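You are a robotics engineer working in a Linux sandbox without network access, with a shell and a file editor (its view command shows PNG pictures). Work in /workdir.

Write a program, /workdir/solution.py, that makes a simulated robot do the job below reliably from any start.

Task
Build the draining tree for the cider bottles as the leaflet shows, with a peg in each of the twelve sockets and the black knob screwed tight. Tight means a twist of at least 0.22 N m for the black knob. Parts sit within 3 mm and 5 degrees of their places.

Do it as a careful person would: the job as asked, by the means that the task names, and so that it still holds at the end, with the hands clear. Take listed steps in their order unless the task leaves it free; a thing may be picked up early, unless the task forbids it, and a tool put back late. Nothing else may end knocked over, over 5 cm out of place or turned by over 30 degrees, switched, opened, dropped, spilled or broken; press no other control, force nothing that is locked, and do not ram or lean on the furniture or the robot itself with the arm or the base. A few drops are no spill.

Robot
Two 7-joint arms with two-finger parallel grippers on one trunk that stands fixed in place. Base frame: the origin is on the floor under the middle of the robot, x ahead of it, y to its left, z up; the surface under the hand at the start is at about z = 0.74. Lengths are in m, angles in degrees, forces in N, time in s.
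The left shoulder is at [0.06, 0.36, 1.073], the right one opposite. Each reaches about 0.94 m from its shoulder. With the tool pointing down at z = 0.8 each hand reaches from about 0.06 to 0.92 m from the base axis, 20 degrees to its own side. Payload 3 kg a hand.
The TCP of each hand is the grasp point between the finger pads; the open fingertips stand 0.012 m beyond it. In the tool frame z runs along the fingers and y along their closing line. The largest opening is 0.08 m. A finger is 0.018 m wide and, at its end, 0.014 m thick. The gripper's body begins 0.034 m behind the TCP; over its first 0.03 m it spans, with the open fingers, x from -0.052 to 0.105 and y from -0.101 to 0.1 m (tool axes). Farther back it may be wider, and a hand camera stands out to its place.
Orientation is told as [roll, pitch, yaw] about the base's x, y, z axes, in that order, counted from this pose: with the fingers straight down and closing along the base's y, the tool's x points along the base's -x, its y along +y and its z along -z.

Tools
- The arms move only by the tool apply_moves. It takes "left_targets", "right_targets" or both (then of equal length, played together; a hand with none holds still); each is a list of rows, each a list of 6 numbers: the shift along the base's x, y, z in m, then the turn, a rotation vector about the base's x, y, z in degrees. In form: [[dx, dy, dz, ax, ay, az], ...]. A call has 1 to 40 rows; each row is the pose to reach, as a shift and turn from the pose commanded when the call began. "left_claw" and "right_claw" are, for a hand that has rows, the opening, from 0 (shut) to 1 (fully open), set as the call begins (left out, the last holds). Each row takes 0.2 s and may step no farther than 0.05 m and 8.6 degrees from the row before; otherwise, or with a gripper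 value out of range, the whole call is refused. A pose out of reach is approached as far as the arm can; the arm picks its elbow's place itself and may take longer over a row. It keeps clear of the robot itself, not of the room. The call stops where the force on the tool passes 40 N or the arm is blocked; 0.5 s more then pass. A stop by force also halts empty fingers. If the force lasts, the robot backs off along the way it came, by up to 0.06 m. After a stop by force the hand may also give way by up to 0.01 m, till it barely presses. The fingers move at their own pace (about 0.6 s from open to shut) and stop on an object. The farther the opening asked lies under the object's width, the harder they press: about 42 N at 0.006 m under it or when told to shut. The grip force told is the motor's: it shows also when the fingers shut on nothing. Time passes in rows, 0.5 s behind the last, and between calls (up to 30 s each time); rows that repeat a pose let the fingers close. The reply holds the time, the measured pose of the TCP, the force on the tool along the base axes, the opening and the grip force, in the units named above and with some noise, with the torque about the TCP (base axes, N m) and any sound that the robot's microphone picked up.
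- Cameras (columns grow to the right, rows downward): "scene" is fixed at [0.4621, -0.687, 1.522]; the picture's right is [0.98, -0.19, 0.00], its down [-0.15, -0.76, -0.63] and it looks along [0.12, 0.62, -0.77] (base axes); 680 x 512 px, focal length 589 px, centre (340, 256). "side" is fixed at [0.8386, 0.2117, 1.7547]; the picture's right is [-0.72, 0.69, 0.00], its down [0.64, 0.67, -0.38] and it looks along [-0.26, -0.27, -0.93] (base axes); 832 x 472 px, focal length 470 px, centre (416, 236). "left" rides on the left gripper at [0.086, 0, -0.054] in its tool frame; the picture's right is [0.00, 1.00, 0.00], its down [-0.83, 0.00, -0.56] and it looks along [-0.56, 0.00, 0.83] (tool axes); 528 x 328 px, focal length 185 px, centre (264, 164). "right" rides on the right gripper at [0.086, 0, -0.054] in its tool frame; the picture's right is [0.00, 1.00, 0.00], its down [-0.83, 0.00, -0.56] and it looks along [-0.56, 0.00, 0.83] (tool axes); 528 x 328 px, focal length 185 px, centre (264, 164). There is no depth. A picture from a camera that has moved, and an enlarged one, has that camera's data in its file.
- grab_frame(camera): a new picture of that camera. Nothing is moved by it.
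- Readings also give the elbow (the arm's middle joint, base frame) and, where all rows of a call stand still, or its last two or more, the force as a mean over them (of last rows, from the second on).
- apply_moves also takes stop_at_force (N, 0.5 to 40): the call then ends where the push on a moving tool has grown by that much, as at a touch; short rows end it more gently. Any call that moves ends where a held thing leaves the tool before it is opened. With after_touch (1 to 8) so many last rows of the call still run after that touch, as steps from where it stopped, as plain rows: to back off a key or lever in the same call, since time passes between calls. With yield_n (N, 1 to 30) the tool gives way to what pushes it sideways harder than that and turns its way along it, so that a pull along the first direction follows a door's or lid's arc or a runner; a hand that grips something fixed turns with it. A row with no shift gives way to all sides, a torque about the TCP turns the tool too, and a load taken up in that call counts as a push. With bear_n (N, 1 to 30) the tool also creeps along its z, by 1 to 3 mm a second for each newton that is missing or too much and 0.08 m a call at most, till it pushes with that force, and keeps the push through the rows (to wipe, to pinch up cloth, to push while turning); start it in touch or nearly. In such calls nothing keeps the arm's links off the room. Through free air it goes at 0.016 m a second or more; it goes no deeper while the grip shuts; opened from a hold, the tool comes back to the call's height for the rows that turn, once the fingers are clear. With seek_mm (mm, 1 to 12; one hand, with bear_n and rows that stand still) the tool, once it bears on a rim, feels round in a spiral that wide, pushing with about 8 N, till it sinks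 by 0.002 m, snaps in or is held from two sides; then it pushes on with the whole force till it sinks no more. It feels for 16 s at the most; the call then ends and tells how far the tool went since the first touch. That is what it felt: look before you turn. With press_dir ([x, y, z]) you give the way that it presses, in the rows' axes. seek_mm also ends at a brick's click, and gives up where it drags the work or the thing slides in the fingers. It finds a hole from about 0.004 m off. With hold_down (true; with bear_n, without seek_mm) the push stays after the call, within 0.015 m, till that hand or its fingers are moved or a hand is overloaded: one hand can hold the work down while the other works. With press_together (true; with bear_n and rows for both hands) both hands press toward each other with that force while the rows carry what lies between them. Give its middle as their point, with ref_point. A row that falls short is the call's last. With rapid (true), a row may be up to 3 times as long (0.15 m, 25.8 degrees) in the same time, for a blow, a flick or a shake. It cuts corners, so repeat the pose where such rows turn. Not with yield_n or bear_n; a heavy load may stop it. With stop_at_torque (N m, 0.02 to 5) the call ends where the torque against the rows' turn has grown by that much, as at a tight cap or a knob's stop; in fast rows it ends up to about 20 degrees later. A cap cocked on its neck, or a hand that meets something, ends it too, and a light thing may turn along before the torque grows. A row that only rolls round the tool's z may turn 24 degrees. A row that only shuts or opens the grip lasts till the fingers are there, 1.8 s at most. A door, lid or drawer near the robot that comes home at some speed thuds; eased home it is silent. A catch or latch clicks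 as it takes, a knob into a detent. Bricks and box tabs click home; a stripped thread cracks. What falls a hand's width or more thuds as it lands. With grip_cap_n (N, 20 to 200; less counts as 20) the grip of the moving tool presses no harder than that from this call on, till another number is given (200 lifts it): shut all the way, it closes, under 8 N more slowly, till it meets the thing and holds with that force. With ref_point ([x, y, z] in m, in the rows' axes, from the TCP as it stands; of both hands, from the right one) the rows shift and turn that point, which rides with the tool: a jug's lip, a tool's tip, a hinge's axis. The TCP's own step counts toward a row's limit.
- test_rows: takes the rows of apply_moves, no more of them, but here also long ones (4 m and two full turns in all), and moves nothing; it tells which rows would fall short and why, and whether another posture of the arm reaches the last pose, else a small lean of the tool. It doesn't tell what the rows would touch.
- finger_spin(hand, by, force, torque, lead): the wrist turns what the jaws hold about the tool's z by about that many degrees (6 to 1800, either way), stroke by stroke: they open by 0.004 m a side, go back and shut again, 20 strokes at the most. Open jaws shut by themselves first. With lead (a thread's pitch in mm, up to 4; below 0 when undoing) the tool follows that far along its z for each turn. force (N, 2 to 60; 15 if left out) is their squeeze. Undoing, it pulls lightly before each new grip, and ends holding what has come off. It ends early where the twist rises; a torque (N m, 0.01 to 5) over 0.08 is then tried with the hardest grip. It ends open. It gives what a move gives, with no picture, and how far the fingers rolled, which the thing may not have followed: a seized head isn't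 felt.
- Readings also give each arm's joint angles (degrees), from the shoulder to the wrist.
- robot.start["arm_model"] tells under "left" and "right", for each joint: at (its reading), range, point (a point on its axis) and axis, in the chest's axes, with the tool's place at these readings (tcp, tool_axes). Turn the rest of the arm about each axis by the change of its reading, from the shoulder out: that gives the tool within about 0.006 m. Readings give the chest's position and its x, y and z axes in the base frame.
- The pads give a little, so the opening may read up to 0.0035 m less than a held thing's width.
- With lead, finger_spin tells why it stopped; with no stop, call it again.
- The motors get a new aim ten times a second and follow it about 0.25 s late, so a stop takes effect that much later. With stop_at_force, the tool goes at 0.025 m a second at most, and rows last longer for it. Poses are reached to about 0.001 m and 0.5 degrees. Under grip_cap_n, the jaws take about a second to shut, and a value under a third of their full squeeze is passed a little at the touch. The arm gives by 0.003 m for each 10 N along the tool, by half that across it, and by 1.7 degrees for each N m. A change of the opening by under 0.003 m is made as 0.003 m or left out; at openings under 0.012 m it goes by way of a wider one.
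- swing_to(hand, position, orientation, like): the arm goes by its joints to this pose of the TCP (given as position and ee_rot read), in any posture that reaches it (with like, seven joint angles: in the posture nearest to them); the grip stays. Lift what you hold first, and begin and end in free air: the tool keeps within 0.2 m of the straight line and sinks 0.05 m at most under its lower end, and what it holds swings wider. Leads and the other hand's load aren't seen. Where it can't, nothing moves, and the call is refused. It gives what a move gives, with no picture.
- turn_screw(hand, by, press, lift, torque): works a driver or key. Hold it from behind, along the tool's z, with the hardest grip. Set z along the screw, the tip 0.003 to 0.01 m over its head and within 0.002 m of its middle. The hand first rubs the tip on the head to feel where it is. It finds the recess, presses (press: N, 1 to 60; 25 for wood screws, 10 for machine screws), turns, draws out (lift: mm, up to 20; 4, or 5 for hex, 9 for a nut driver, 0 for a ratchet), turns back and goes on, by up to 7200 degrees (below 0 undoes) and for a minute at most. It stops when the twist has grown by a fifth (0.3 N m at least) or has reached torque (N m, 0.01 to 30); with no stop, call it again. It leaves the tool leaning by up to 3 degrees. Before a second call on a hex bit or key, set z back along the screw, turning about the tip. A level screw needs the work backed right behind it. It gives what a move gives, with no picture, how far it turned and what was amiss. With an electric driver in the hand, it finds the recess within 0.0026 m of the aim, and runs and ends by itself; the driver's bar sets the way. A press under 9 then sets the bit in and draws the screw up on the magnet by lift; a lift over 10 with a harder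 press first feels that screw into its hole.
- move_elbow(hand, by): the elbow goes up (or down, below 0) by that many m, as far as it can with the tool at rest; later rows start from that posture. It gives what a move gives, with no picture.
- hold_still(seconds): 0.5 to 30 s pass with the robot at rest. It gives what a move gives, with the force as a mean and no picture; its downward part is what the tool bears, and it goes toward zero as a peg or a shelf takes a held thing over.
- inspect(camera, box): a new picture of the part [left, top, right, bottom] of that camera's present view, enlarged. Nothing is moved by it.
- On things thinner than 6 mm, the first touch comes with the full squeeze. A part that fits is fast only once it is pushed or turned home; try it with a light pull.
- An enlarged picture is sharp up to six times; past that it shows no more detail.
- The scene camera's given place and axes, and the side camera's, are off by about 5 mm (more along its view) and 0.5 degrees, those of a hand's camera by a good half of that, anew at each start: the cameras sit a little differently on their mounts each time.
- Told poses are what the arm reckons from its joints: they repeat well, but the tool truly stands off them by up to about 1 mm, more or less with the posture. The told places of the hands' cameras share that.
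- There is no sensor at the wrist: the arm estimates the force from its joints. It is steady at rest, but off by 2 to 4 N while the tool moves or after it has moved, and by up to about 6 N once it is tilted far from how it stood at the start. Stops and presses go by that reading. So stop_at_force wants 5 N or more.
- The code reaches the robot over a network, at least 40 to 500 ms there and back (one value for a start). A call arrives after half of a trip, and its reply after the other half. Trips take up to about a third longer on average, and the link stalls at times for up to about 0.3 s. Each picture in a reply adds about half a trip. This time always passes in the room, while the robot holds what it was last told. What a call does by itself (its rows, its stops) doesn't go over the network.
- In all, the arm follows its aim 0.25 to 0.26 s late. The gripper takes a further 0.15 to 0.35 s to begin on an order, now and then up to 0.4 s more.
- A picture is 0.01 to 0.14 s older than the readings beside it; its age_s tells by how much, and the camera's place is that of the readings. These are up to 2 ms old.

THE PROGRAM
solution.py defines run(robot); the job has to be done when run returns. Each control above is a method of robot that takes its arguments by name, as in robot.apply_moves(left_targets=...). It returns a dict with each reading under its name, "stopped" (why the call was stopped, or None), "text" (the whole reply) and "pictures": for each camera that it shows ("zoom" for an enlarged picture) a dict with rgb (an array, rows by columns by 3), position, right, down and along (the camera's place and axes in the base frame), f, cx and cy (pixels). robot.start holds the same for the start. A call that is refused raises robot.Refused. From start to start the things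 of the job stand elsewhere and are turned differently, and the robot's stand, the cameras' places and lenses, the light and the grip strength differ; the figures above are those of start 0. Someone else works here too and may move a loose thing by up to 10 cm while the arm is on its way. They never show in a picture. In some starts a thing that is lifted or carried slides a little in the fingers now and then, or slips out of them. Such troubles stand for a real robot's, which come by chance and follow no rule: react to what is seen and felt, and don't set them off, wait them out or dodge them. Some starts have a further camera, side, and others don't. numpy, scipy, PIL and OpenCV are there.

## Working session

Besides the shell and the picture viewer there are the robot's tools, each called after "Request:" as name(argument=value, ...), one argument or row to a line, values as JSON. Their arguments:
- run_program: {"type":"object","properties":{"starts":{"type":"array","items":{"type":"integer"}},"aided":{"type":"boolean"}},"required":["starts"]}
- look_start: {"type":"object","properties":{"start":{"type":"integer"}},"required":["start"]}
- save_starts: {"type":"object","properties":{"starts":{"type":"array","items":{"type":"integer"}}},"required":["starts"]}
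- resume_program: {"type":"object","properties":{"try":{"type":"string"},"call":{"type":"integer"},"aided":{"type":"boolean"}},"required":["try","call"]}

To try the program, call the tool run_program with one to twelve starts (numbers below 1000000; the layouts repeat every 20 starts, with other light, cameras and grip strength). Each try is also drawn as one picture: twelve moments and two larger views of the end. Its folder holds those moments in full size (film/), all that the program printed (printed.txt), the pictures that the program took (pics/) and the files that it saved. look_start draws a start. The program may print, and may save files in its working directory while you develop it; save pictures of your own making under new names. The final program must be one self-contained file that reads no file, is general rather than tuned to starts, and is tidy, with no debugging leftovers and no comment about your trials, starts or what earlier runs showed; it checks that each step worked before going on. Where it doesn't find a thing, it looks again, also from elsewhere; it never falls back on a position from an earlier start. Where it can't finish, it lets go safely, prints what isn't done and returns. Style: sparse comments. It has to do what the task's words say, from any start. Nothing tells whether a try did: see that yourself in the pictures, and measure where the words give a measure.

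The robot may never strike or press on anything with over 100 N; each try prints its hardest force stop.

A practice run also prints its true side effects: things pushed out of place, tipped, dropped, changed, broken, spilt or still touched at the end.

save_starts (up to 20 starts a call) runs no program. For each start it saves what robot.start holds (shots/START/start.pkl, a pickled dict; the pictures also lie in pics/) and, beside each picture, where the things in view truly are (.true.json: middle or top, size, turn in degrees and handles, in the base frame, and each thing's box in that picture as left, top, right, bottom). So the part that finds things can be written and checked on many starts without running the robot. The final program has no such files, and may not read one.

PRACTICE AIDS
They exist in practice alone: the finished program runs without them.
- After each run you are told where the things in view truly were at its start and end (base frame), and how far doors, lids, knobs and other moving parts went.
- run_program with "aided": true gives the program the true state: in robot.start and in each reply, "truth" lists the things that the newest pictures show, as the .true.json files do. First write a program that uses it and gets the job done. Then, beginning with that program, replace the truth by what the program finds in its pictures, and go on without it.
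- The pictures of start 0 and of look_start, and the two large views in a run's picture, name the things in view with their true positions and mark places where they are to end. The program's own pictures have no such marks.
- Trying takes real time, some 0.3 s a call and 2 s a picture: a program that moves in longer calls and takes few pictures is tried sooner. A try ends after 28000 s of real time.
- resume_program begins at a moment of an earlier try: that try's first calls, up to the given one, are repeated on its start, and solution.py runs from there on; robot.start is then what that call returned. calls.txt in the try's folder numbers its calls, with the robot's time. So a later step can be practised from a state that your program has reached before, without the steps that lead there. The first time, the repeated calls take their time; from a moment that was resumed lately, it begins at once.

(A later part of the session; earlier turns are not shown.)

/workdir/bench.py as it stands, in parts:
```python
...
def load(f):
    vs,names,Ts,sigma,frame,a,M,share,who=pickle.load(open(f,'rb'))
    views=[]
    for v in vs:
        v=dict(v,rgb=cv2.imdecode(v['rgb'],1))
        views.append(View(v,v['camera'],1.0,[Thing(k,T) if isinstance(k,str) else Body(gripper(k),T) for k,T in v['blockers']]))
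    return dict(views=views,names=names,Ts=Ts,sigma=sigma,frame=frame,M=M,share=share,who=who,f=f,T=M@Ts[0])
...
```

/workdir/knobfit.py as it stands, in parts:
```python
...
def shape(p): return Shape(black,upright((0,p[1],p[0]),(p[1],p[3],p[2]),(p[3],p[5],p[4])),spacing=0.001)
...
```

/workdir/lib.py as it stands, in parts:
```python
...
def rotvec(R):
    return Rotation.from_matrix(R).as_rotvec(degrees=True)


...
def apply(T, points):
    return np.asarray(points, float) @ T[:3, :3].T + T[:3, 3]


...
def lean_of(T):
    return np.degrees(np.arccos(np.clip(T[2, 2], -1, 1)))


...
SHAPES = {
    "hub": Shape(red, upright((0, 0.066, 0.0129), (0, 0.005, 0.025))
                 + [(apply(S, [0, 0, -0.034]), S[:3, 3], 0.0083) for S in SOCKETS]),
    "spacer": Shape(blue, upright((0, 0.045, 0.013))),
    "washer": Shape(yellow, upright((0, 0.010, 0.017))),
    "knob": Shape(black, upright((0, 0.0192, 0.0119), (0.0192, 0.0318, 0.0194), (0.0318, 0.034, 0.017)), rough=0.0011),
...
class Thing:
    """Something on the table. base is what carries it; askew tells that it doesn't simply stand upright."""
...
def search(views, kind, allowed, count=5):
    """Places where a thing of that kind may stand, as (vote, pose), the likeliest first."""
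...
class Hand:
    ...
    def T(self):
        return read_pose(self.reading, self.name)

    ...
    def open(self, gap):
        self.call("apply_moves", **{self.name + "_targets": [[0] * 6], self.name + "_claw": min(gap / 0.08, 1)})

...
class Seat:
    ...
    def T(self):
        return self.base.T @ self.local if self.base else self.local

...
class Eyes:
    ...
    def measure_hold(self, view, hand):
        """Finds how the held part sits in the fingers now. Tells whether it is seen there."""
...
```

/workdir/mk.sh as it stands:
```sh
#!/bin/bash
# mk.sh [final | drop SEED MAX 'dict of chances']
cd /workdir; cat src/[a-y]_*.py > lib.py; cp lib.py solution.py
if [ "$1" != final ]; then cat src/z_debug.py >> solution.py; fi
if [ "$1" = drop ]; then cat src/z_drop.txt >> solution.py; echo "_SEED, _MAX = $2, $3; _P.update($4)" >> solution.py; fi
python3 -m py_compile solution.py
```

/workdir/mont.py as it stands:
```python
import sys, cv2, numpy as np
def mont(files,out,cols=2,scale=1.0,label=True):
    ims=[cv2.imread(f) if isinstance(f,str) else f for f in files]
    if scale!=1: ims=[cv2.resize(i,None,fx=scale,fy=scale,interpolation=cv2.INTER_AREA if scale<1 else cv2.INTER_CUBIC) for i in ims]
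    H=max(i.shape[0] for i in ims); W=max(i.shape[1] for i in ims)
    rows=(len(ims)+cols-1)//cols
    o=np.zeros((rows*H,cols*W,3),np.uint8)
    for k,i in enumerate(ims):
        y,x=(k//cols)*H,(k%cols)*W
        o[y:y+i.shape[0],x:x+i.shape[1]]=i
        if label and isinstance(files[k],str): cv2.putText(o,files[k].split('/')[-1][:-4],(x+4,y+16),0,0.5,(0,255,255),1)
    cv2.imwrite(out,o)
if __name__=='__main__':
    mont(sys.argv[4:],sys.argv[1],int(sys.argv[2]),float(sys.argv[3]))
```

```bash
cd /workdir && python3 mont.py v1.png 1 1 runs/025_start2/fit063.jpg runs/025_start3/fit069.jpg runs/025_start5/fit067.jpg; sed -n '91,164p' runs/025_start7/log.txt | sed 's/  */ /g; s/ cpu.*//' | cut -c1-150
```

```text
[318|185] recover peg found L113 at[424.4 -81.8 765. ] truth[-0.6 0.2 0. ]
[318|185] plan ASKEW peg to hub right cost 3.28 tilt 60 lean 7 h 88 w 10 at[472.5 -65.6 786.3] q[ 32. 9. 4. 136. 2. 42. 15.]
[341|194] fit#51 locate peg share 0.92 d[-0.6 -0.3 1.3] r[ 0.1 1.3 -0. ] at[377.4 -98. 744.8] L69 truth[ 1. 0.4 -0.2]
[344|196] grip gap 0.0087
[355|200] fit#52 measure_hold peg share 0.68 d[ 1.6 0.1 -5.3] r[ 0. -0.7 0. ] at[494.6 -61.4 820.4] L35 truth[ 3.7 -0.5 -3.7]
[355|200] SLID peg [4.4 0.1 3.1] [-0. -0.7 0. ] n9 0.57 0.61 0.68 0.54 0.54 0.51 0.42 0.52 0.57
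[355|200] fit#53 settle hub+ share 0.48 d[-0.3 0.1 -0. ] r[-0. 0. 0.5] at[533.8 -37. 770. ] L0 truth[-2.2 1. -0. ] dyaw 2.3
[358|202] fit#54 measure_hold peg share 0.59 d[ 1.3 -0.1 0.2] r[-0. -0.5 -0. ] at[489.5 -62.8 824.6] L35 truth[ 3.5 -1.4 -3.4]
[358|202] fit#55 settle hub+ share 0.46 d[ 1.1 -0.1 0. ] r[-0. -0. -0.9] at[533.3 -35.2 770. ] L0 truth[-2.7 2.8 -0. ] dyaw -2.7
[358|202] bring last 0 q[ 52. 17. 6. 139. -83. 77. -169.] gap 0.0087
[361|205] right apply_moves stopped in row 3 (right hand): the force on the tool changed by as much as p[449.3 -60.8 874.1] gap 0.0085
[364|207] right apply_moves stopped in row 2 (right hand): the force on the tool changed by as much as p[449.8 -61.5 874.3] gap 0.0085
[369|209] feed left -5.3 F[-1.6, -1.4, -2.0]
[371|212] fit#56 settle hub+ share 0.35 d[-0.1 1. -0. ] r[ 0. -0. -0.4] at[532.7 -35.9 770. ] L0 truth[-4.4 2.1 -0. ] dyaw -0.1
[371|212] fit#57 seated peg share 0.20 d[-0.1 -0.1 0.2] r[ 0.3 -0.2 -0. ] at[515.7 -42.7 779.9] L35
[383|218] fit#58 settle hub+ share 0.34 d[0.2 0.5 0. ] r[ 0. 0. -0.9] at[536.2 -37.6 770. ] L0 truth[-0.8 0.4 -0. ] dyaw -0.5
[383|218] fit#59 seated peg share 0.24 d[-0. -0.2 -0.2] r[ 0.1 -0.1 -0. ] at[515.8 -42.6 779.5] L35
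[394|224] fit#60 settle hub+ share 0.50 d[0.7 1.4 0. ] r[ 0. -0. -0.5] at[537.6 -36.6 770. ] L0 truth[0.6 1.4 0. ] dyaw -0.1
[394|224] fit#61 seated peg share 0.22 d[ 0.3 -0.4 -0.3] r[ 0.3 -0.1 0. ] at[521.3 -46.6 779.2] L35
[402|231] fit#62 settle block share 0.78 d[-1.3 1.7 -0. ] r[-0. -0.1 -0.2] at[432.8 207.9 740. ] L0
[402|231] fit#63 settle block share 0.87 d[-1.2 2. 0. ] r[ 0. -0. -0.2] at[ 419.1 -276.2 740. ] L0
[402|231] search peg 1
[402|231] fit#64 panorama peg share 0.72 d[0. 0. 0.] r[-0. 0. -0.] at[380.9 -35.9 740.5] L63 truth[-12. -1.3 -0.8]
[418|237] search peg 2
[418|237] fit#65 examine peg share 0.91 d[-0.8 2.6 1.9] r[ 0. 1.5 -0.1] at[388.8 -34.5 780.4] L105 truth[-0.1 -0.7 0.3]
[418|237] fit#66 examine peg share 0.93 d[ 0. -0. -0.5] r[ 0. -0.1 -0. ] at[388.3 -34.5 780.6] L105 truth[-0.5 -0.7 0.5]
[418|237] recover peg found L105 at[441.5 -35.7 766.1] truth[-0.5 -0.7 0.1]
[418|237] plan ASKEW peg to hub right cost 3.05 tilt 60 lean 15 h 88 w 10 at[388.3 -34.5 780.2] q[ 35. 5. 7. 147. -33. 20. -107.]
[434|243] fit#67 locate peg share 0.97 d[-1.7 -0.9 0.5] r[0.1 1.6 0. ] at[494.6 -36. 753.7] L77 truth[-1. 0.4 0.2]
[437|245] grip gap 0.0087
[445|249] fit#68 measure_hold peg share 0.74 d[ 3.2 -0.4 -1.8] r[-0.1 -1.3 -0. ] at[498.3 -65.5 822.8] L35 truth[ 3. -1.7 -0.3]
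[445|249] fit#69 settle hub+ share 0.43 d[-0.1 -0.4 0. ] r[ 0. -0. -0.2] at[531.8 -35.5 770. ] L0 truth[-5.3 2.5 -0. ] dyaw -2.3
[454|253] fit#70 settle dish share 0.98 d[-1. -0.1 -0. ] r[ 0. -0. -0.] at[537. -38.1 740. ] L0 truth[ 0.9 -0.1 -0. ]
[454|253] find dish
[454|253] bring: TROUBLE the hub isn't where it was
[461|255] fit#71 measure_hold peg share 0.76 d[0.2 0.4 0.4] r[ 0.1 -0.3 0. ] at[ 447.4 -320.3 795.1] L1 truth[ 0. 2.5 -0.9]
[461|255] fit#72 settle block share 0.66 d[-1.7 0.8 0. ] r[-0. 0. -0.] at[ 419.7 -276. 740. ] L0
[461|255] bring last 0 q[ -15. 10. -1. 144. 57. 71. -154.] gap 0.0085
[464|258] right apply_moves stopped in row 3 (right hand): the force on the tool changed by as much as p[ 449.3 -330.9 857.6] gap 0.0085
[467|260] right apply_moves stopped in row 3 (right hand): the force on the tool changed by as much as p[ 448.6 -331. 857.3] gap 0.0088
[470|262] right apply_moves stopped in row 2 (right hand): the force on the tool changed by as much as p[ 449.1 -331.7 857.2] gap 0.0088
[472|264] right apply_moves stopped in row 2 (right hand): the force on the tool changed by as much as p[ 450.8 -332.3 857.2] gap 0.0088
[475|266] right apply_moves stopped in row 2 (right hand): the force on the tool changed by as much as p[ 451.1 -330.8 857.3] gap 0.0088
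[477|268] right apply_moves stopped in row 2 (right hand): the force on the tool changed by as much as p[ 450.6 -329.7 857.3] gap 0.0088
[480|270] right apply_moves stopped in row 2 (right hand): the force on the tool changed by as much as p[ 449.2 -330.2 857.1] gap 0.0088
[482|272] right apply_moves stopped in row 2 (right hand): the force on the tool changed by as much as p[ 446.7 -331.2 857.1] gap 0.0088
[484|274] right apply_moves stopped in row 2 (right hand): the force on the tool changed by as much as p[ 448.7 -333.3 857.4] gap 0.0088
[487|276] right apply_moves stopped in row 3 (right hand): the force on the tool changed by as much as p[ 450.3 -332.8 857.1] gap 0.0088
[490|278] right apply_moves stopped in row 2 (right hand): the force on the tool changed by as much as p[ 451.2 -332.7 857.3] gap 0.0088
[492|280] right apply_moves stopped in row 2 (right hand): the force on the tool changed by as much as p[ 453. -330.3 857.2] gap 0.0088
[494|282] right apply_moves stopped in row 2 (right hand): the force on the tool changed by as much as p[ 451.2 -328.7 856.9] gap 0.0088
[497|284] right apply_moves stopped in row 2 (right hand): the force on the tool changed by as much as p[ 449.5 -329.2 856.8] gap 0.0088
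[500|286] right apply_moves stopped in row 2 (right hand): the force on the tool changed by as much as p[ 447.9 -328.8 856.9] gap 0.0088
[502|288] right apply_moves stopped in row 2 (right hand): the force on the tool changed by as much as p[ 445.2 -330.7 856.9] gap 0.0088
[504|290] right apply_moves stopped in row 2 (right hand): the force on the tool changed by as much as p[ 446.6 -332.9 856.8] gap 0.0088
[507|292] right apply_moves stopped in row 3 (right hand): the force on the tool changed by as much as p[ 449.6 -335. 857. ] gap 0.0088
[509|294] right apply_moves stopped in row 2 (right hand): the force on the tool changed by as much as p[ 451.1 -334.1 856.9] gap 0.0088
[512|296] right apply_moves stopped in row 2 (right hand): the force on the tool changed by as much as p[ 453.4 -332.3 856.9] gap 0.0088
[515|298] right apply_moves stopped in row 3 (right hand): the force on the tool changed by as much as p[ 453.5 -330.7 857. ] gap 0.0088
[517|300] right apply_moves stopped in row 2 (right hand): the force on the tool changed by as much as p[ 453.4 -327.9 856.8] gap 0.0088
[520|302] right apply_moves stopped in row 3 (right hand): the force on the tool changed by as much as p[ 450.8 -327.5 856.4] gap 0.0088
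[522|304] right apply_moves stopped in row 2 (right hand): the force on the tool changed by as much as p[ 447.8 -327. 856.5] gap 0.0088
[525|306] right apply_moves stopped in row 3 (right hand): the force on the tool changed by as much as p[ 446.6 -329.2 856.8] gap 0.0088
[527|307] feed: TROUBLE the peg doesn't go in
[537|312] fit#73 measure_hold peg share 0.86 d[-3.2 0.1 0.4] r[0.1 0.7 0. ] at[404.6 24.5 786.7] L91 truth[ 0.1 -0.7 -1.2]
[537|312] bring last 0 q[ 56. 27. 9. 128. -58. 44. -37.] gap 0.0088
[539|315] right apply_moves stopped in row 3 (right hand): the force on the tool changed by as much as p[329.3 68.3 755.2] gap 0.0088
[541|315] feed left -0.4 F[0.4, -1.1, 1.8]
[544|317] set_down
[556|327] fit#74 settle block share 0.99 d[0.2 0.6 0. ] r[ 0. -0. 0.1] at[431.9 207.7 740. ] L0
[556|327] fit#75 settle block share 0.97 d[-0.4 0.8 0. ] r[-0. -0. 0.3] at[ 419. -277. 740.] L0
[556|327] search peg 1
[556|327] fit#76 panorama peg share 0.97 d[0. 0. 0.] r[-0. 0. 0.] at[404.6 24.9 745. ] L90 truth[-1. -1.5 -0.1]
[573|333] search peg 2
```

View /workdir/v1.png

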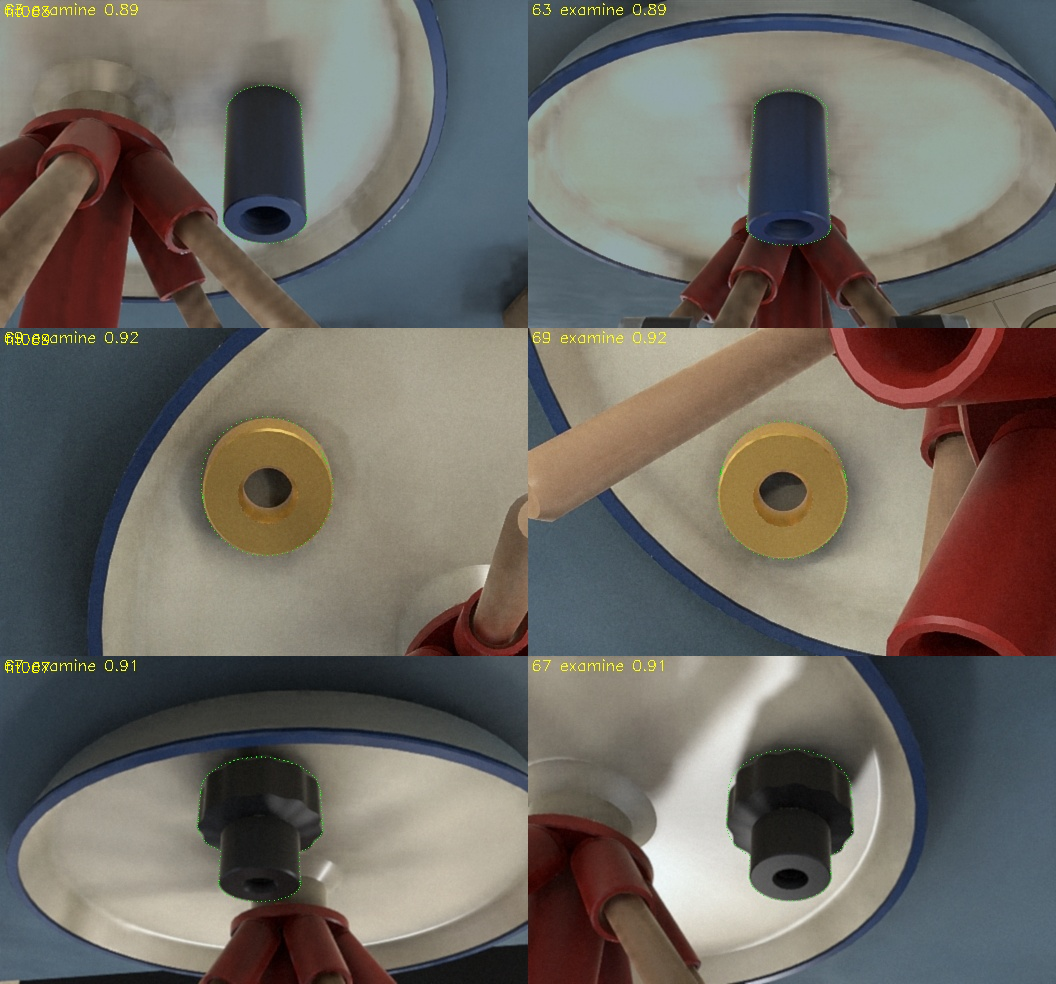

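```bash
cd /workdir && d=runs/025_start7; python3 mont.py v1.png 3 0.9 $d/fit047.jpg $d/fit052.jpg $d/fit053.jpg $d/fit056.jpg $d/fit060.jpg $d/fit069.jpg $d/fit071.jpg $d/fit072.jpg $d/fit068.jpg; grep "pads\|hub+" $d/log.txt | sed 's/  */ /g' | cut -c1-150 | head -12
```

```text
[10|7] fit#1 mount_from_pads pads share 1.00 d[ 0.2 -0.4 -0.4] r[ 0.1 0. -0.1] at[-1.5 -0.4 -1.5] L0
[12|10] fit#2 mount_from_pads pads share 0.99 d[ 0.5 0.3 -0.5] r[ 0. -0. 0.] at[-3.6 -0.7 2.1] L0
[170|94] fit#26 settle hub+ share 0.81 d[ 0.6 -0.7 -0. ] r[-0. 0. 1.3] at[533.7 -36.6 770. ] L0 truth[-2.3 1.4 -0. ] dyaw -0.7
[193|106] fit#30 settle hub+ share 0.75 d[ 0.1 -0.3 -0. ] r[-0. 0. -0.5] at[535.5 -38.4 770. ] L0 truth[-0.5 -0.4 -0. ] dyaw 0.8
[202|112] fit#31 settle hub+ share 0.57 d[-0.7 0.1 -0. ] r[-0.1 0.1 -0.3] at[534.8 -38.6 770. ] L0 truth[-0.2 -0.6 -0. ] dyaw 0.5
[217|123] fit#35 settle hub+ share 0.74 d[ 0.1 -0.6 -0. ] r[ 0. -0. 1.2] at[535.2 -39.1 770. ] L0 truth[ 0.2 -1.1 -0. ] dyaw -0.3
[226|129] fit#36 settle hub+ share 0.66 d[-0.1 -0.6 -0. ] r[ 0.1 -0. 1.3] at[535.4 -38.2 770. ] L0 truth[-0.6 -1.2 -0. ] dyaw -0.0
[244|141] fit#40 settle hub+ share 0.71 d[-0. -2.4 -0. ] r[-0. -0. -0.] at[536.4 -38.8 770. ] L0 truth[ 0.4 -1.8 -0. ] dyaw -0.1
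[253|147] fit#41 settle hub+ share 0.67 d[ 0.9 -0.5 -0. ] r[-0.1 0. -1.8] at[535.9 -38.9 770. ] L0 truth[-0.1 -0.8 -0. ] dyaw 0.1
[283|166] fit#44 settle hub+ share 0.51 d[ 1.2 -0.1 0. ] r[-0. -0. -0.4] at[535.6 -39.9 770. ] L0 truth[-0.4 -1.9 0. ] dyaw -0.3
[355|200] fit#53 settle hub+ share 0.48 d[-0.3 0.1 -0. ] r[-0. 0. 0.5] at[533.8 -37. 770. ] L0 truth[-2.2 1. -0. ] dyaw 2.3
[358|202] fit#55 settle hub+ share 0.46 d[ 1.1 -0.1 0. ] r[-0. -0. -0.9] at[533.3 -35.2 770. ] L0 truth[-2.7 2.8 -0. ] dyaw -2.7
```

View /workdir/v1.png

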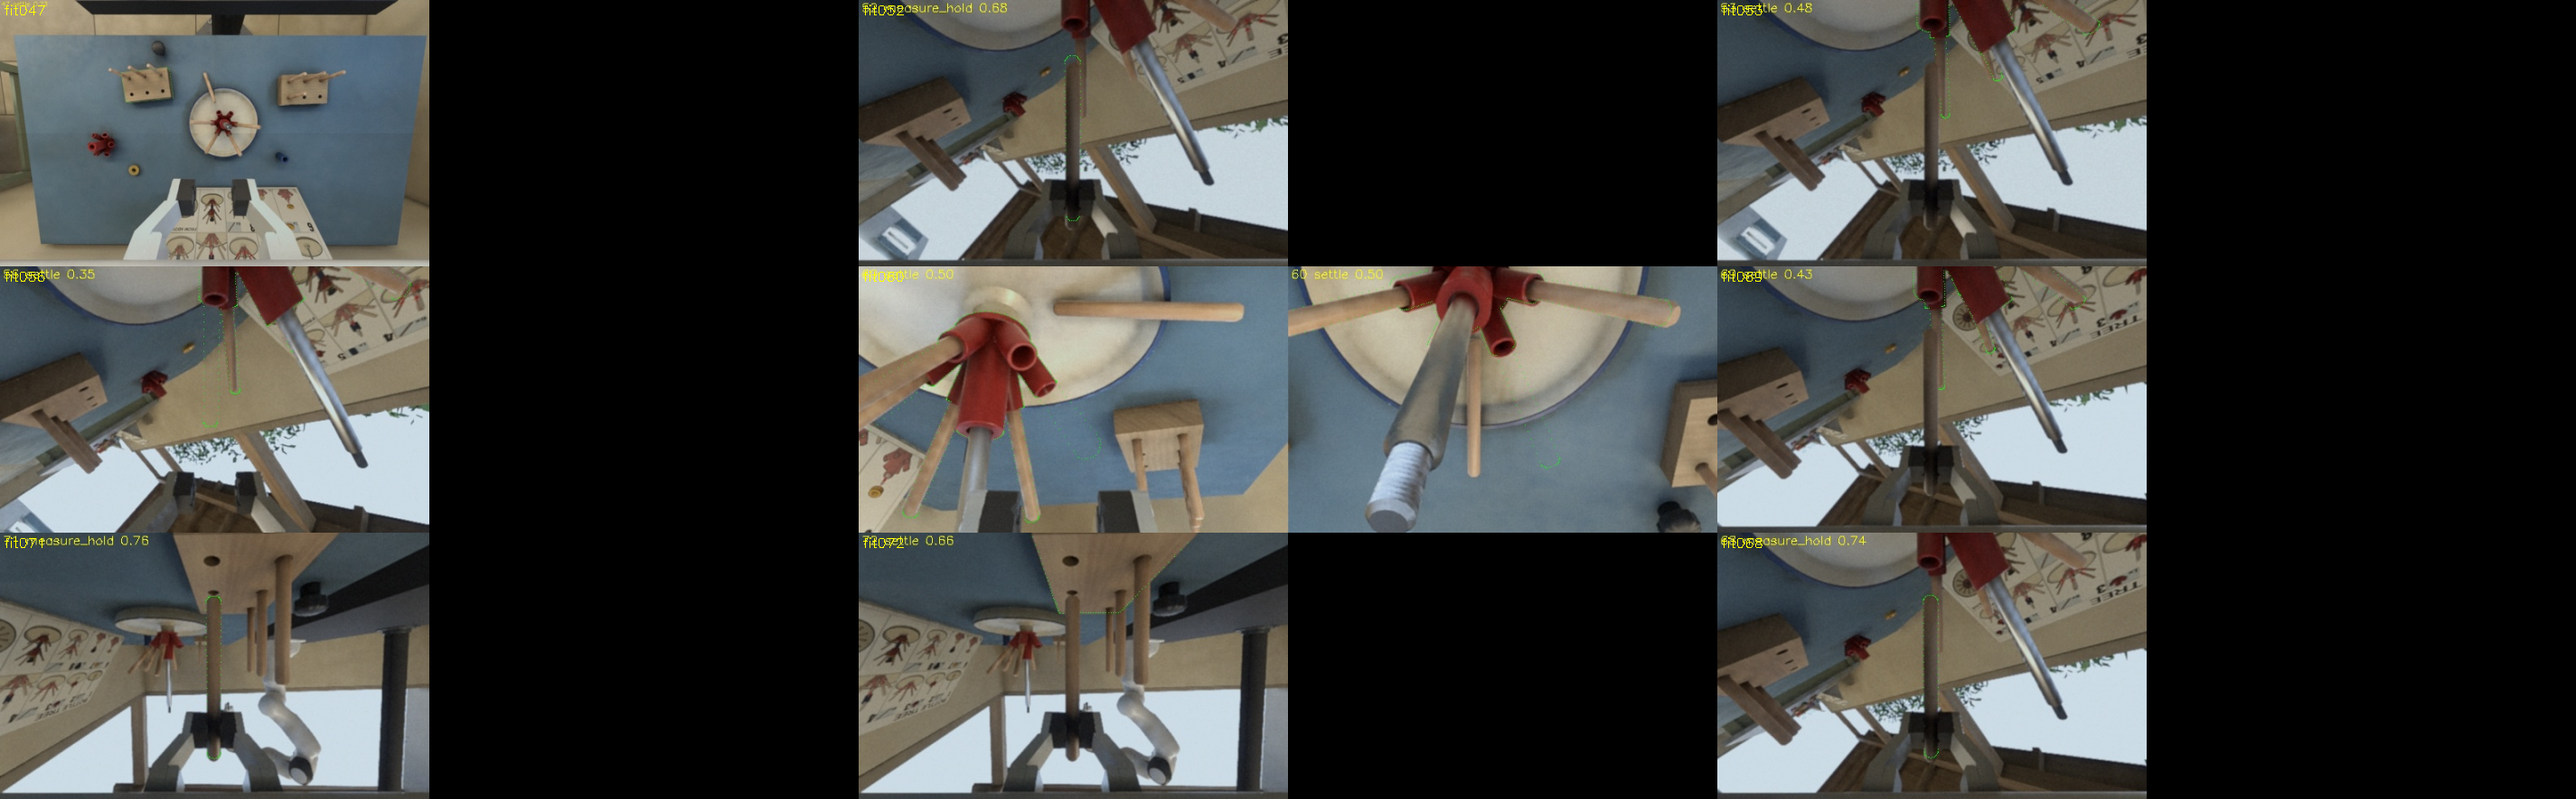

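```bash
cd /workdir && for s in 6 11 0 2 3 5 7 9 10 12; do echo "$s: $(grep 'hub+ share' runs/025_start$s/log.txt | sed 's/.*share //; s/ .*//' | tr '\n' ' ' | sed 's/0\.//g')"; done; python3 - <<'E'
import cv2,numpy as np
ims=[cv2.imread(f'/workdir/runs/025_start7/fit{n:03d}.jpg')[:,:528] for n in (26,31,40,41)]
cv2.imwrite('/workdir/v1.png',cv2.resize(np.vstack([np.hstack(ims[:2]),np.hstack(ims[2:])]),None,fx=1.5,fy=1.5))
E
```

```text
6: 79 83 80 71 72 70 72 62 78 55 77 57 71 62 
11: 54 36 38 76 55 67 64 74 73 65 63 74 62 48 68 74 66 69 59 65 63 61 56 
0: 80 52 79 68 57 78 63 71 57 68 59 71 60 83 69 57 65 60 62 55 62 65 64 60 
2: 83 58 82 63 73 58 71 63 76 68 59 53 42 
3: 82 70 72 89 72 78 64 67 54 72 63 69 44 
5: 85 68 64 63 77 70 64 63 68 64 58 77 53 
7: 81 75 57 74 66 71 67 51 48 46 35 34 50 43 42 69 58 79 51 60 68 61 61 72 72 61 60 64 50 58 52 
9: 76 65 56 71 70 77 78 68 48 66 60 78 59 70 65 51 65 72 73 71 67 62 61 61 53 51 
10: 67 51 74 71 67 63 50 67 57 64 49 64 64 63 66 68 73 67 53 73 71 56 55 
12: 75 78 59 83 43 73 64 71 60 66 57 92 58 57 75 57 69 57 63 58 67 55 65 61 52 
```

View /workdir/v1.png

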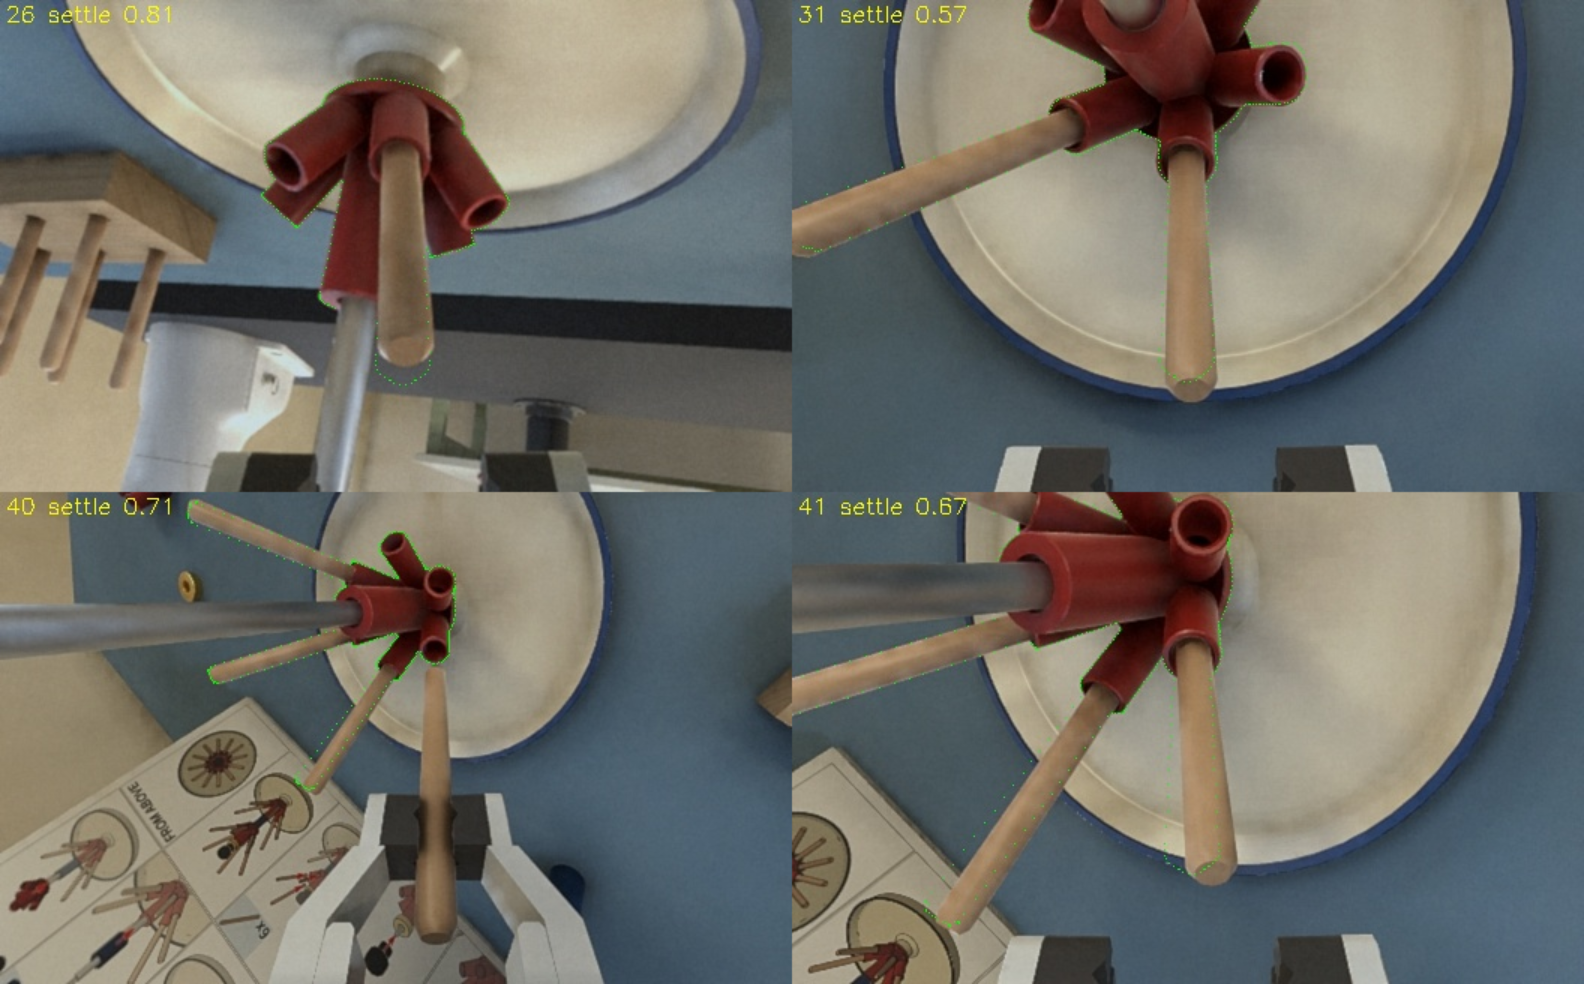

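```bash
cd /workdir && python3 - <<'E'
import re,glob,numpy as np
np.set_printoptions(precision=2,suppress=True,linewidth=200)
def rows(pat,key):
    out=[]
    for f in glob.glob(pat):
        for l in open(f):
            if key in l:
                g=lambda n:[float(x) for x in re.search(n+r'\[([^\]]*)\]',l).group(1).split()] if re.search(n+r'\[',l) else [np.nan]*3
                y=re.search(r'dyaw (\S+)',l)
                out.append([float(re.search(r'share (\S+)',l).group(1))]+g(' d')+g(' r')+g('truth')+[float(y.group(1)) if y else np.nan]+g(' at'))
    return np.array(out)
A=rows('runs/025_*/log.txt','seated peg'); A=A[A[:,13]>760]
print(len(A),'seated peg: share d r'); print(np.nanpercentile(A[:,:7],[2,10,50,90,98],axis=0))
for pat,key in (('runs/025_*/log.txt','settle hub+'),('runs/025_*/log.txt','settle hub '),('runs/020_*/log.txt','settle hub')):
    A=rows(pat,key); A=A[A[:,13]>760]; print(pat,key,len(A),'share',np.percentile(A[:,0],[1,5,25,50,90]),'xy',np.nanpercentile(np.hypot(A[:,7],A[:,8]),[50,90,99]),'yaw',np.nanpercentile(abs(A[:,10]),[50,90,99]))
E
grep -h "thread hub" runs/025_*/log.txt runs/020*/log.txt | grep "dyaw.*dyaw" | sed 's/truth\[[^]]*\]//g; s/  */ /g; s/cpu.*//' | cut -c1-80; grep -c "" runs/020_start1/log.txt; grep -n "def settle" -A16 src_v2/o_eyes.py
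```

```text
104 seated peg: share d r
[[ 0.25 -0.79 -0.5  -0.3  -1.5  -0.59  0.  ]
 [ 0.52 -0.5  -0.37 -0.3  -0.8  -0.07  0.  ]
 [ 0.81 -0.1   0.1  -0.1   0.1   1.1   0.  ]
 [ 0.94  0.2   0.4   0.2   0.9   2.5  -0.  ]
 [ 1.    0.4   0.59  0.49  1.69  2.8   0.  ]]
runs/025_*/log.txt settle hub+ 205 share [0.36 0.48 0.58 0.64 0.78] xy [1.1  2.55 5.23] yaw [0.7 2.7 4.6]
runs/025_*/log.txt settle hub  14 share [0.62 0.67 0.73 0.83 0.94] xy [1.21 2.59 3.45] yaw [0.75 1.07 1.71]
runs/020_*/log.txt settle hub 67 share [0.63 0.64 0.74 0.78 0.86] xy [1.   1.93 2.83] yaw [0.6  1.4  1.74]
[381|260] thread hub 32.2 dyaw 0.2 61.3 dyaw 0.3 
[454|250] thread hub 31.9 dyaw -0.1 62.8 dyaw -0.2 
[346|229] thread hub 28.2 dyaw 0.2 59.1 dyaw 0.1 
[661|378] thread hub 30.5 dyaw -0.5 60.6 dyaw -0.4 
[387|215] thread hub 26.0 dyaw -0.0 56.0 dyaw -0.0 
[326|193] thread hub 29.2 dyaw 0.2 59.4 dyaw -0.6 
[277|192] thread hub 31.0 dyaw 0.0 61.3 dyaw 0.3 
[720|416] thread hub 34.6 dyaw 0.6 63.0 dyaw 0.0 
[334|225] thread hub 39.9 dyaw 0.9 69.8 dyaw -0.2 
[286|195] thread hub -30.0 dyaw 0.0 1.0 dyaw -0.0 
[329|204] thread hub -3.2 dyaw -3.2 26.1 dyaw 0.1 
[319|197] thread hub -28.9 dyaw 1.1 1.3 dyaw 0.3 
[309|214] thread hub 23.1 dyaw -0.9 52.7 dyaw -0.3 
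[340|204] thread hub 19.1 dyaw -1.9 49.7 dyaw 0.7 
174
94:    def settle(self, view, thing):
95-        """Fits a thing near its known pose. Tells whether it is there."""
96-        view = view.without(*self.scene.carried(thing))
97-        yaws = {"hub": range(-12, 13, 4), "block": range(-4, 5, 2)}.get(thing.kind, [0])
98-        T, _ = sweep([view], thing.shape, [thing.T @ spin(a) for a in yaws], grid(0.008, 0.0015))
99-        sigma = [0.003, 0.003, 1e-6, 0.2, 0.2, 5 if len(yaws) > 1 else 1e-6]
100-        motion, share = fit([view], [(thing.shape, T)], sigma, T)
101-        if share > 0.45:
102-            self.scene.shift(thing, level(motion @ T, thing.T[2, 3]))
103-        return share > 0.45
104-
105-    def spot(self, thing, views):
106-        """Searches the views, a dict by hand, for the thing and makes sure of it in a closer picture."""
107-        scene, before = self.scene, thing.T
108-        clear = {hand: view.without(*scene.carried(thing)) for hand, view in views.items()}
109-        cells = scene.free_cells(thing) & np.any([view.overlooks(FLOOR + TABLE * UP) for view in views.values()], 0)
110-        for score, T in search(list(clear.values()), thing.kind, cells)[:3]:
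```

```bash
cd /workdir && cat bench.py | head -40; grep -h "seated" runs/025_*/log.txt | awk '$6<0.6' | sed 's/  */ /g' | cut -c1-120; for s in 6 11 0 2 3 5 7 9 10 12; do grep -c "apply_moves stopped" runs/025_start$s/log.txt; done | tr '\n' ' '
```

```text
import pickle,glob,sys,time,importlib
import lib as L
from lib import *
np.set_printoptions(precision=2,suppress=True,linewidth=200)
def load(f):
    vs,names,Ts,sigma,frame,a,M,share,who=pickle.load(open(f,'rb'))
    views=[]
    for v in vs:
        v=dict(v,rgb=cv2.imdecode(v['rgb'],1))
        views.append(View(v,v['camera'],1.0,[Thing(k,T) if isinstance(k,str) else Body(gripper(k),T) for k,T in v['blockers']]))
    return dict(views=views,names=names,Ts=Ts,sigma=sigma,frame=frame,M=M,share=share,who=who,f=f,T=M@Ts[0])
def index(pat='runs/018_*'):
    import re
    out=[]
    for d in sorted(glob.glob(pat)):
        for m in re.finditer(r'fit#(\d+) (\w+) (\S+) share ([\d.]+)',open(d+'/log.txt').read()): out.append((f'{d}/fit{int(m[1]):03d}.pkl',m[2],m[3],float(m[4])))
    return out
def draw(view,parts,text='',scale=1):
    im=np.clip(view.rgb,0,255)[:,:,::-1].astype(np.uint8).copy()
    for k,(sh,T) in enumerate(parts):
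        for u in view.project(apply(T,view.outline(sh,T)[0])): cv2.circle(im,(int(u[0]),int(u[1])),1,[(0,255,0),(255,0,255),(0,255,255)][k%3],-1)
    cv2.putText(im,text,(3,16),0,0.55,(0,255,255),2); return im
if __name__=='__main__':
    I=index(); from collections import defaultdict
    g=defaultdict(list)
    for f,who,n,s in I: g[who,n].append(s)
    for k,v in g.items(): print(k,len(v),np.percentile(v,[0,5,25,50,100]))
[113|71] fit#21 seated hub share 0.00 d[0. 0. 0.] r[0. 0. 0.] at[600.1 -21.6 770. ] L0 truth[-1.9 -2.6 0. ] dyaw -29.0
[735|385] fit#103 seated peg share 0.57 d[ 0.4 0.1 -0. ] r[-0.8 1.3 0. ] at[593. -3.5 890.4] L36 truth[ 1.5 -0.9 -0.3]
[87|45] fit#15 seated hub share 0.00 d[ 0. 0. -0.] r[0. 0. 0.] at[522.7 83.2 770. ] L0 truth[-2.3 -2.8 -0. ] dyaw 29.0
[350|192] fit#51 seated peg share 0.53 d[ 0.2 0.1 -0. ] r[-0.5 1. 0. ] at[506.4 78.3 779.5] L36 truth[-3.6 6.1 -0. ]
[794|362] fit#95 seated peg share 0.36 d[0.2 0.3 0.1] r[-1. -0.3 0. ] at[517.7 69.7 890.6] L35 truth[2.2 2.9 0.7]
[61|42] fit#15 seated hub share 0.00 d[0. 0. 0.] r[0. 0. 0.] at[748.1 4.2 770. ] L0 truth[-1.9 -1.8 0. ] dyaw 29.0
[136|86] fit#24 seated peg share 0.38 d[ 0.3 -0.1 0.1] r[-0. 1.1 0. ] at[765.7 14.8 779.5] L36 truth[-1.2 0.6 -0.1]
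[223|147] fit#41 seated peg share 0.55 d[ 0.2 0.1 -0. ] r[-0.2 0.8 0. ] at[735.7 -3.8 779.5] L36 truth[ 2.9 -0.2 0. ]
[208|126] fit#23 seated hub share 0.00 d[ 0. 0. -0.] r[0. 0. 0.] at[665.4 3.4 770. ] L0 truth[-2.6 -2.6 -0. ] dyaw -13.0
[260|148] fit#28 seated hub share 0.00 d[ 0. 0. -0.] r[0. 0. 0.] at[665.4 3.3 770. ] L0 truth[-2.6 -3.7 -0. ] dyaw 28.0
[392|228] fit#49 seated peg share 0.56 d[ 0.1 -0.2 0.1] r[ 1.7 -0.6 -0. ] at[667. 23. 779.7] L34 truth[ 2.3 -3.8 1. ]
[72|48] fit#14 seated hub share 0.09 d[ 0.2 -0.3 -0.7] r[ 0. 0. -1.5] at[682.4 -10. 769.3] L0
[131|75] fit#22 seated hub share 0.00 d[ 0. 0. -0.] r[0. 0. 0.] at[682.2 -9. 770. ] L0 truth[-2.8 -1. -0. ] dyaw -30.0
[183|102] fit#28 seated peg share 0.45 d[ 0.1 0. -0. ] r[-0.4 0. -0. ] at[700.2 -1.1 779.5] L35 truth[-3.2 -2.7 0.5]
[375|224] fit#59 seated spacer share 0.37 d[-0.6 -0.1 0.2] r[-0. -0. 0.] at[684.2 -8.5 836.2] L0 truth[-0.7 -0.4 2.7]
[80|44] fit#15 seated hub share 0.00 d[0. 0. 0.] r[0. 0. 0.] at[454.2 108.9 770. ] L0 truth[-2.8 -3.1 0. ] dyaw 29.0
[116|67] fit#21 seated peg share 0.46 d[ 0.3 -0.2 0.1] r[0.4 0.1 0. ] at[471. 101.8 779.5] L35 truth[-3.1 0. 0.5]
[200|121] fit#36 seated peg share 0.57 d[-0.1 0.2 0.2] r[ 1. 0.2 -0. ] at[456.7 128.7 779.8] L35 truth[ 1.9 -2.6 0.7]
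[263|158] fit#46 seated peg share 0.55 d[0.2 0.1 0.1] r[ 0.2 0.3 -0. ] at[439.9 120.6 779.6] L35 truth[ 0.6 -0.9 0.4]
[397|233] fit#63 seated knob share 0.07 d[-0.3 0.6 -0.2] r[-0.1 -0. 0. ] at[455.9 111.8 956.8] L0
[65|43] fit#15 seated hub share 0.00 d[0. 0. 0.] r[0. 0. 0.] at[398.7 75.6 770. ] L0 truth[-2.3 -1.4 0. ] dyaw -30.0
[137|71] fit#21 seated hub share 0.00 d[ 0. -0. 0.] r[ 0. 0. -0.] at[534. -39.5 770. ] L0 truth[-2. -1.5 0. ] dyaw -30.0
[283|166] fit#45 seated peg share 0.36 d[0.1 0.1 0.2] r[-0.4 -1.3 -0. ] at[518.2 -48.4 779.8] L34
[371|212] fit#57 seated peg share 0.20 d[-0.1 -0.1 0.2] r[ 0.3 -0.2 -0. ] at[515.7 -42.7 779.9] L35
[383|218] fit#59 seated peg share 0.24 d[-0. -0.2 -0.2] r[ 0.1 -0.1 -0. ] at[515.8 -42.6 779.5] L35
[394|224] fit#61 seated peg share 0.22 d[ 0.3 -0.4 -0.3] r[ 0.3 -0.1 0. ] at[521.3 -46.6 779.2] L35
[619|355] fit#82 seated peg share 0.56 d[-0.1 -0. -0. ] r[ 0.4 -0.5 -0. ] at[522.6 -47.5 779.7] L34 truth[3.2 3. 1. ]
[1072|535] fit#126 seated peg share 0.45 d[ 0.2 0.1 -0. ] r[-0.1 -0.9 -0. ] at[527.1 -55.4 890.5] L34 truth[0.9 1.1 1. ]
[1142|577] fit#138 seated peg share 0.52 d[ 0.4 0.1 -0. ] r[-0.2 0.3 -0. ] at[515.9 -39.7 890.4] L35 truth[ 0.1 -1.6 0.2
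[123|74] fit#22 seated hub share 0.00 d[0. 0. 0.] r[ 0. 0. -0.] at[467.4 105.7 770. ] L0 truth[-1.6 -2.3 0. ] dyaw 25.0
[153|97] fit#28 seated peg share 0.48 d[0.2 0.2 0. ] r[0. 0.7 0. ] at[485.9 99.6 779.5] L36 truth[-1.2 -0.3 0.2]
[754|396] fit#107 seated peg share 0.58 d[ 0.2 0.1 -0.1] r[0.9 0.9 0. ] at[463.2 90.9 890.4] L36 truth[-0.4 2.1 -0.1]
8 11 18 6 7 8 41 13 14 36 
```

```bash
cd /workdir && python3 - <<'E'
import re,glob,numpy as np
for d in sorted(glob.glob('runs/025_*')):
    out=[];n=0;kind=None
    for l in open(d+'/log.txt'):
        if 'measure_hold' in l: kind=l.split()[3]; n=0
        if 'apply_moves stopped' in l: n+=1
        m=re.search(r'feed left (\S+)',l)
        if m: out.append(f"{kind[0] if kind!='peg' else ''}{float(m[1]):.0f}"+'*'*min(n,5))
    print(d[9:],' '.join(out))
E
```

```text
start0 h2* 0* 0* -5**** -0* 0* 1* s0 h-0 w-0* k-1* 1* 1* 1* 1* 2* 2*
start10 h0* -0* -1* -1 -1* -0* 2* s0 h1 w-1* k0* 0* -1 0* 1* 0* 4**
start11 h1* 0 1* -0* -0* 1* 1* s-1 h-0 w-1 k-1 1* 1* 0* 0 0* 1*
start12 h-6***** h0* -0* -0 1* -1* 1* 0* s-3 s-4 s-0 h0 w-1* k-1 1* 0 -1 2* -0* 1*
start2 h-0 2* 1* 0* 0* 0* 0*
start3 h-2* -0* -0* 1* -1* 1* 1* s0 h-0
start5 h1* 1* 0* -0* 1* 0* 1* s1 h0 w-1*
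start6 h1* 1* 1* -0* 0* -0* 0* s-0 h-0 w-1*
start7 h0* 1* 0* -1 0* -5** -0* 2* -0* s-0 h0 w-1* k-0* 0* -0* -0 0* 1* 0*
start9 h0* -1 0* -0* -0* -1* -0* s-0 h-0 w-1 k-1* -1 0* -0* -0* 1* -1*
```

```bash
cd /workdir && cat > t18.py <<'E'
from bench import *
import re,types
def cases(pat,who,name):
    for d in sorted(glob.glob(pat)):
        for l in open(d+'/log.txt'):
            m=re.search(rf'fit#(\d+) {who} {re.escape(name)} share.*truth\[([^\]]*)\]',l)
            if m:
                c=load(f'{d}/fit{int(m[1]):03d}.pkl'); sh=SHAPES[name.rstrip('+')]
                c['truth']=apply(c['T'],[0,0,0.033] if 'hub' in name else sh.middle)-np.array(m[2].split(),float)/1000; c['line']=l; yield c
def hold(c):
    part=Thing('peg',c['Ts'][0]); hand=types.SimpleNamespace(held=part,T=c['frame']); Eyes.measure_hold(None,c['views'][0],hand); return part
if __name__=='__main__':
    E=[]
    for c in cases('runs/02[05]_*','measure_hold','peg'):
        R=c['frame'][:3,:3]; tilt=180-lean_of(inv(c['Ts'][0])@c['frame']); p=hold(c); A=p.T[:3,2]; side=np.cross(R[:,1],A); f=lambda T:(apply(T,p.shape.middle)-c['truth'])@np.array([side,R[:,1],A]).T*1000
        E.append([tilt,*f(c['Ts'][0]),*f(p.T),rotvec(R.T@p.T[:3,:3]@c['Ts'][0][:3,:3].T@R)[1]])
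    E=np.array(E)
    for lo,hi in((0,8),(8,22),(22,50),(50,180)):
        e=E[(E[:,0]>=lo)&(E[:,0]<hi)]; print(lo,len(e),'prior med',np.median(e[:,1:4],0),'p90',np.percentile(abs(e[:,1:4]),90,axis=0),'fit med',np.median(e[:,4:],0),'p90',np.percentile(abs(e[:,4:]),90,axis=0))
    print(E[E[:,0]>50].round(1))
E
export OMP_NUM_THREADS=1 OPENBLAS_NUM_THREADS=1; ./mk.sh; python3 t18.py
```

```text
0 135 prior med [ 0.57 -0.26 -0.03] p90 [1.54 1.08 0.89] fit med [ 0.88 -0.24  0.01 -0.24] p90 [1.81 1.   1.09 0.57]
8 18 prior med [ 0.44 -0.14 -0.16] p90 [1.36 0.89 0.79] fit med [ 0.69 -0.3  -0.13 -0.25] p90 [1.36 0.88 1.14 0.52]
22 7 prior med [ 0.16 -0.15  0.02] p90 [1.87 0.66 0.48] fit med [ 0.7  -0.14 -0.21 -0.07] p90 [1.39 0.78 0.89 0.62]
50 13 prior med [ 1.2  -0.18  0.45] p90 [2.43 0.66 1.26] fit med [ 0.76 -0.25 -0.3  -0.13] p90 [3.05 0.75 4.18 0.75]
[[74.8 -0.  -0.6  0.8  0.8 -0.6  0.4  0.2]
 [90.1  0.2 -0.1  1.2 -0.6 -0.1 -3.7 -0.4]
 [89.9 -0.4 -0.7  0.2 -0.3 -0.8 -0.3 -0.1]
 [60.1  1.8  0.   0.4 -0.3  0.1  1.   0.4]
 [59.6  0.6 -0.6  0.7  0.2 -0.9  1.   0.2]
 [59.8  1.2 -0.2  0.2  0.8 -0.4  0.4 -0.1]
 [75.2  0.9  0.1  0.7  0.3 -0.2  0.4 -0.1]
 [60.2  1.2 -0.2  0.4  2.  -0.1 -4.9 -0.7]
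 [59.5  1.9 -0.7 -4.4  3.2 -0.7 -4.3 -0.6]
 [59.7  1.3  0.7  0.6  3.2  0.4 -1.2 -1.2]
 [58.4  2.6 -0.5 -1.3  2.6 -0.3 -1.  -0.3]
 [58.2  3.8  0.5 -0.8  1.1  0.6 -0.4  0.8]
 [75.  -0.5 -0.7  1.  -0.2 -0.5  0.6 -0.3]]
```

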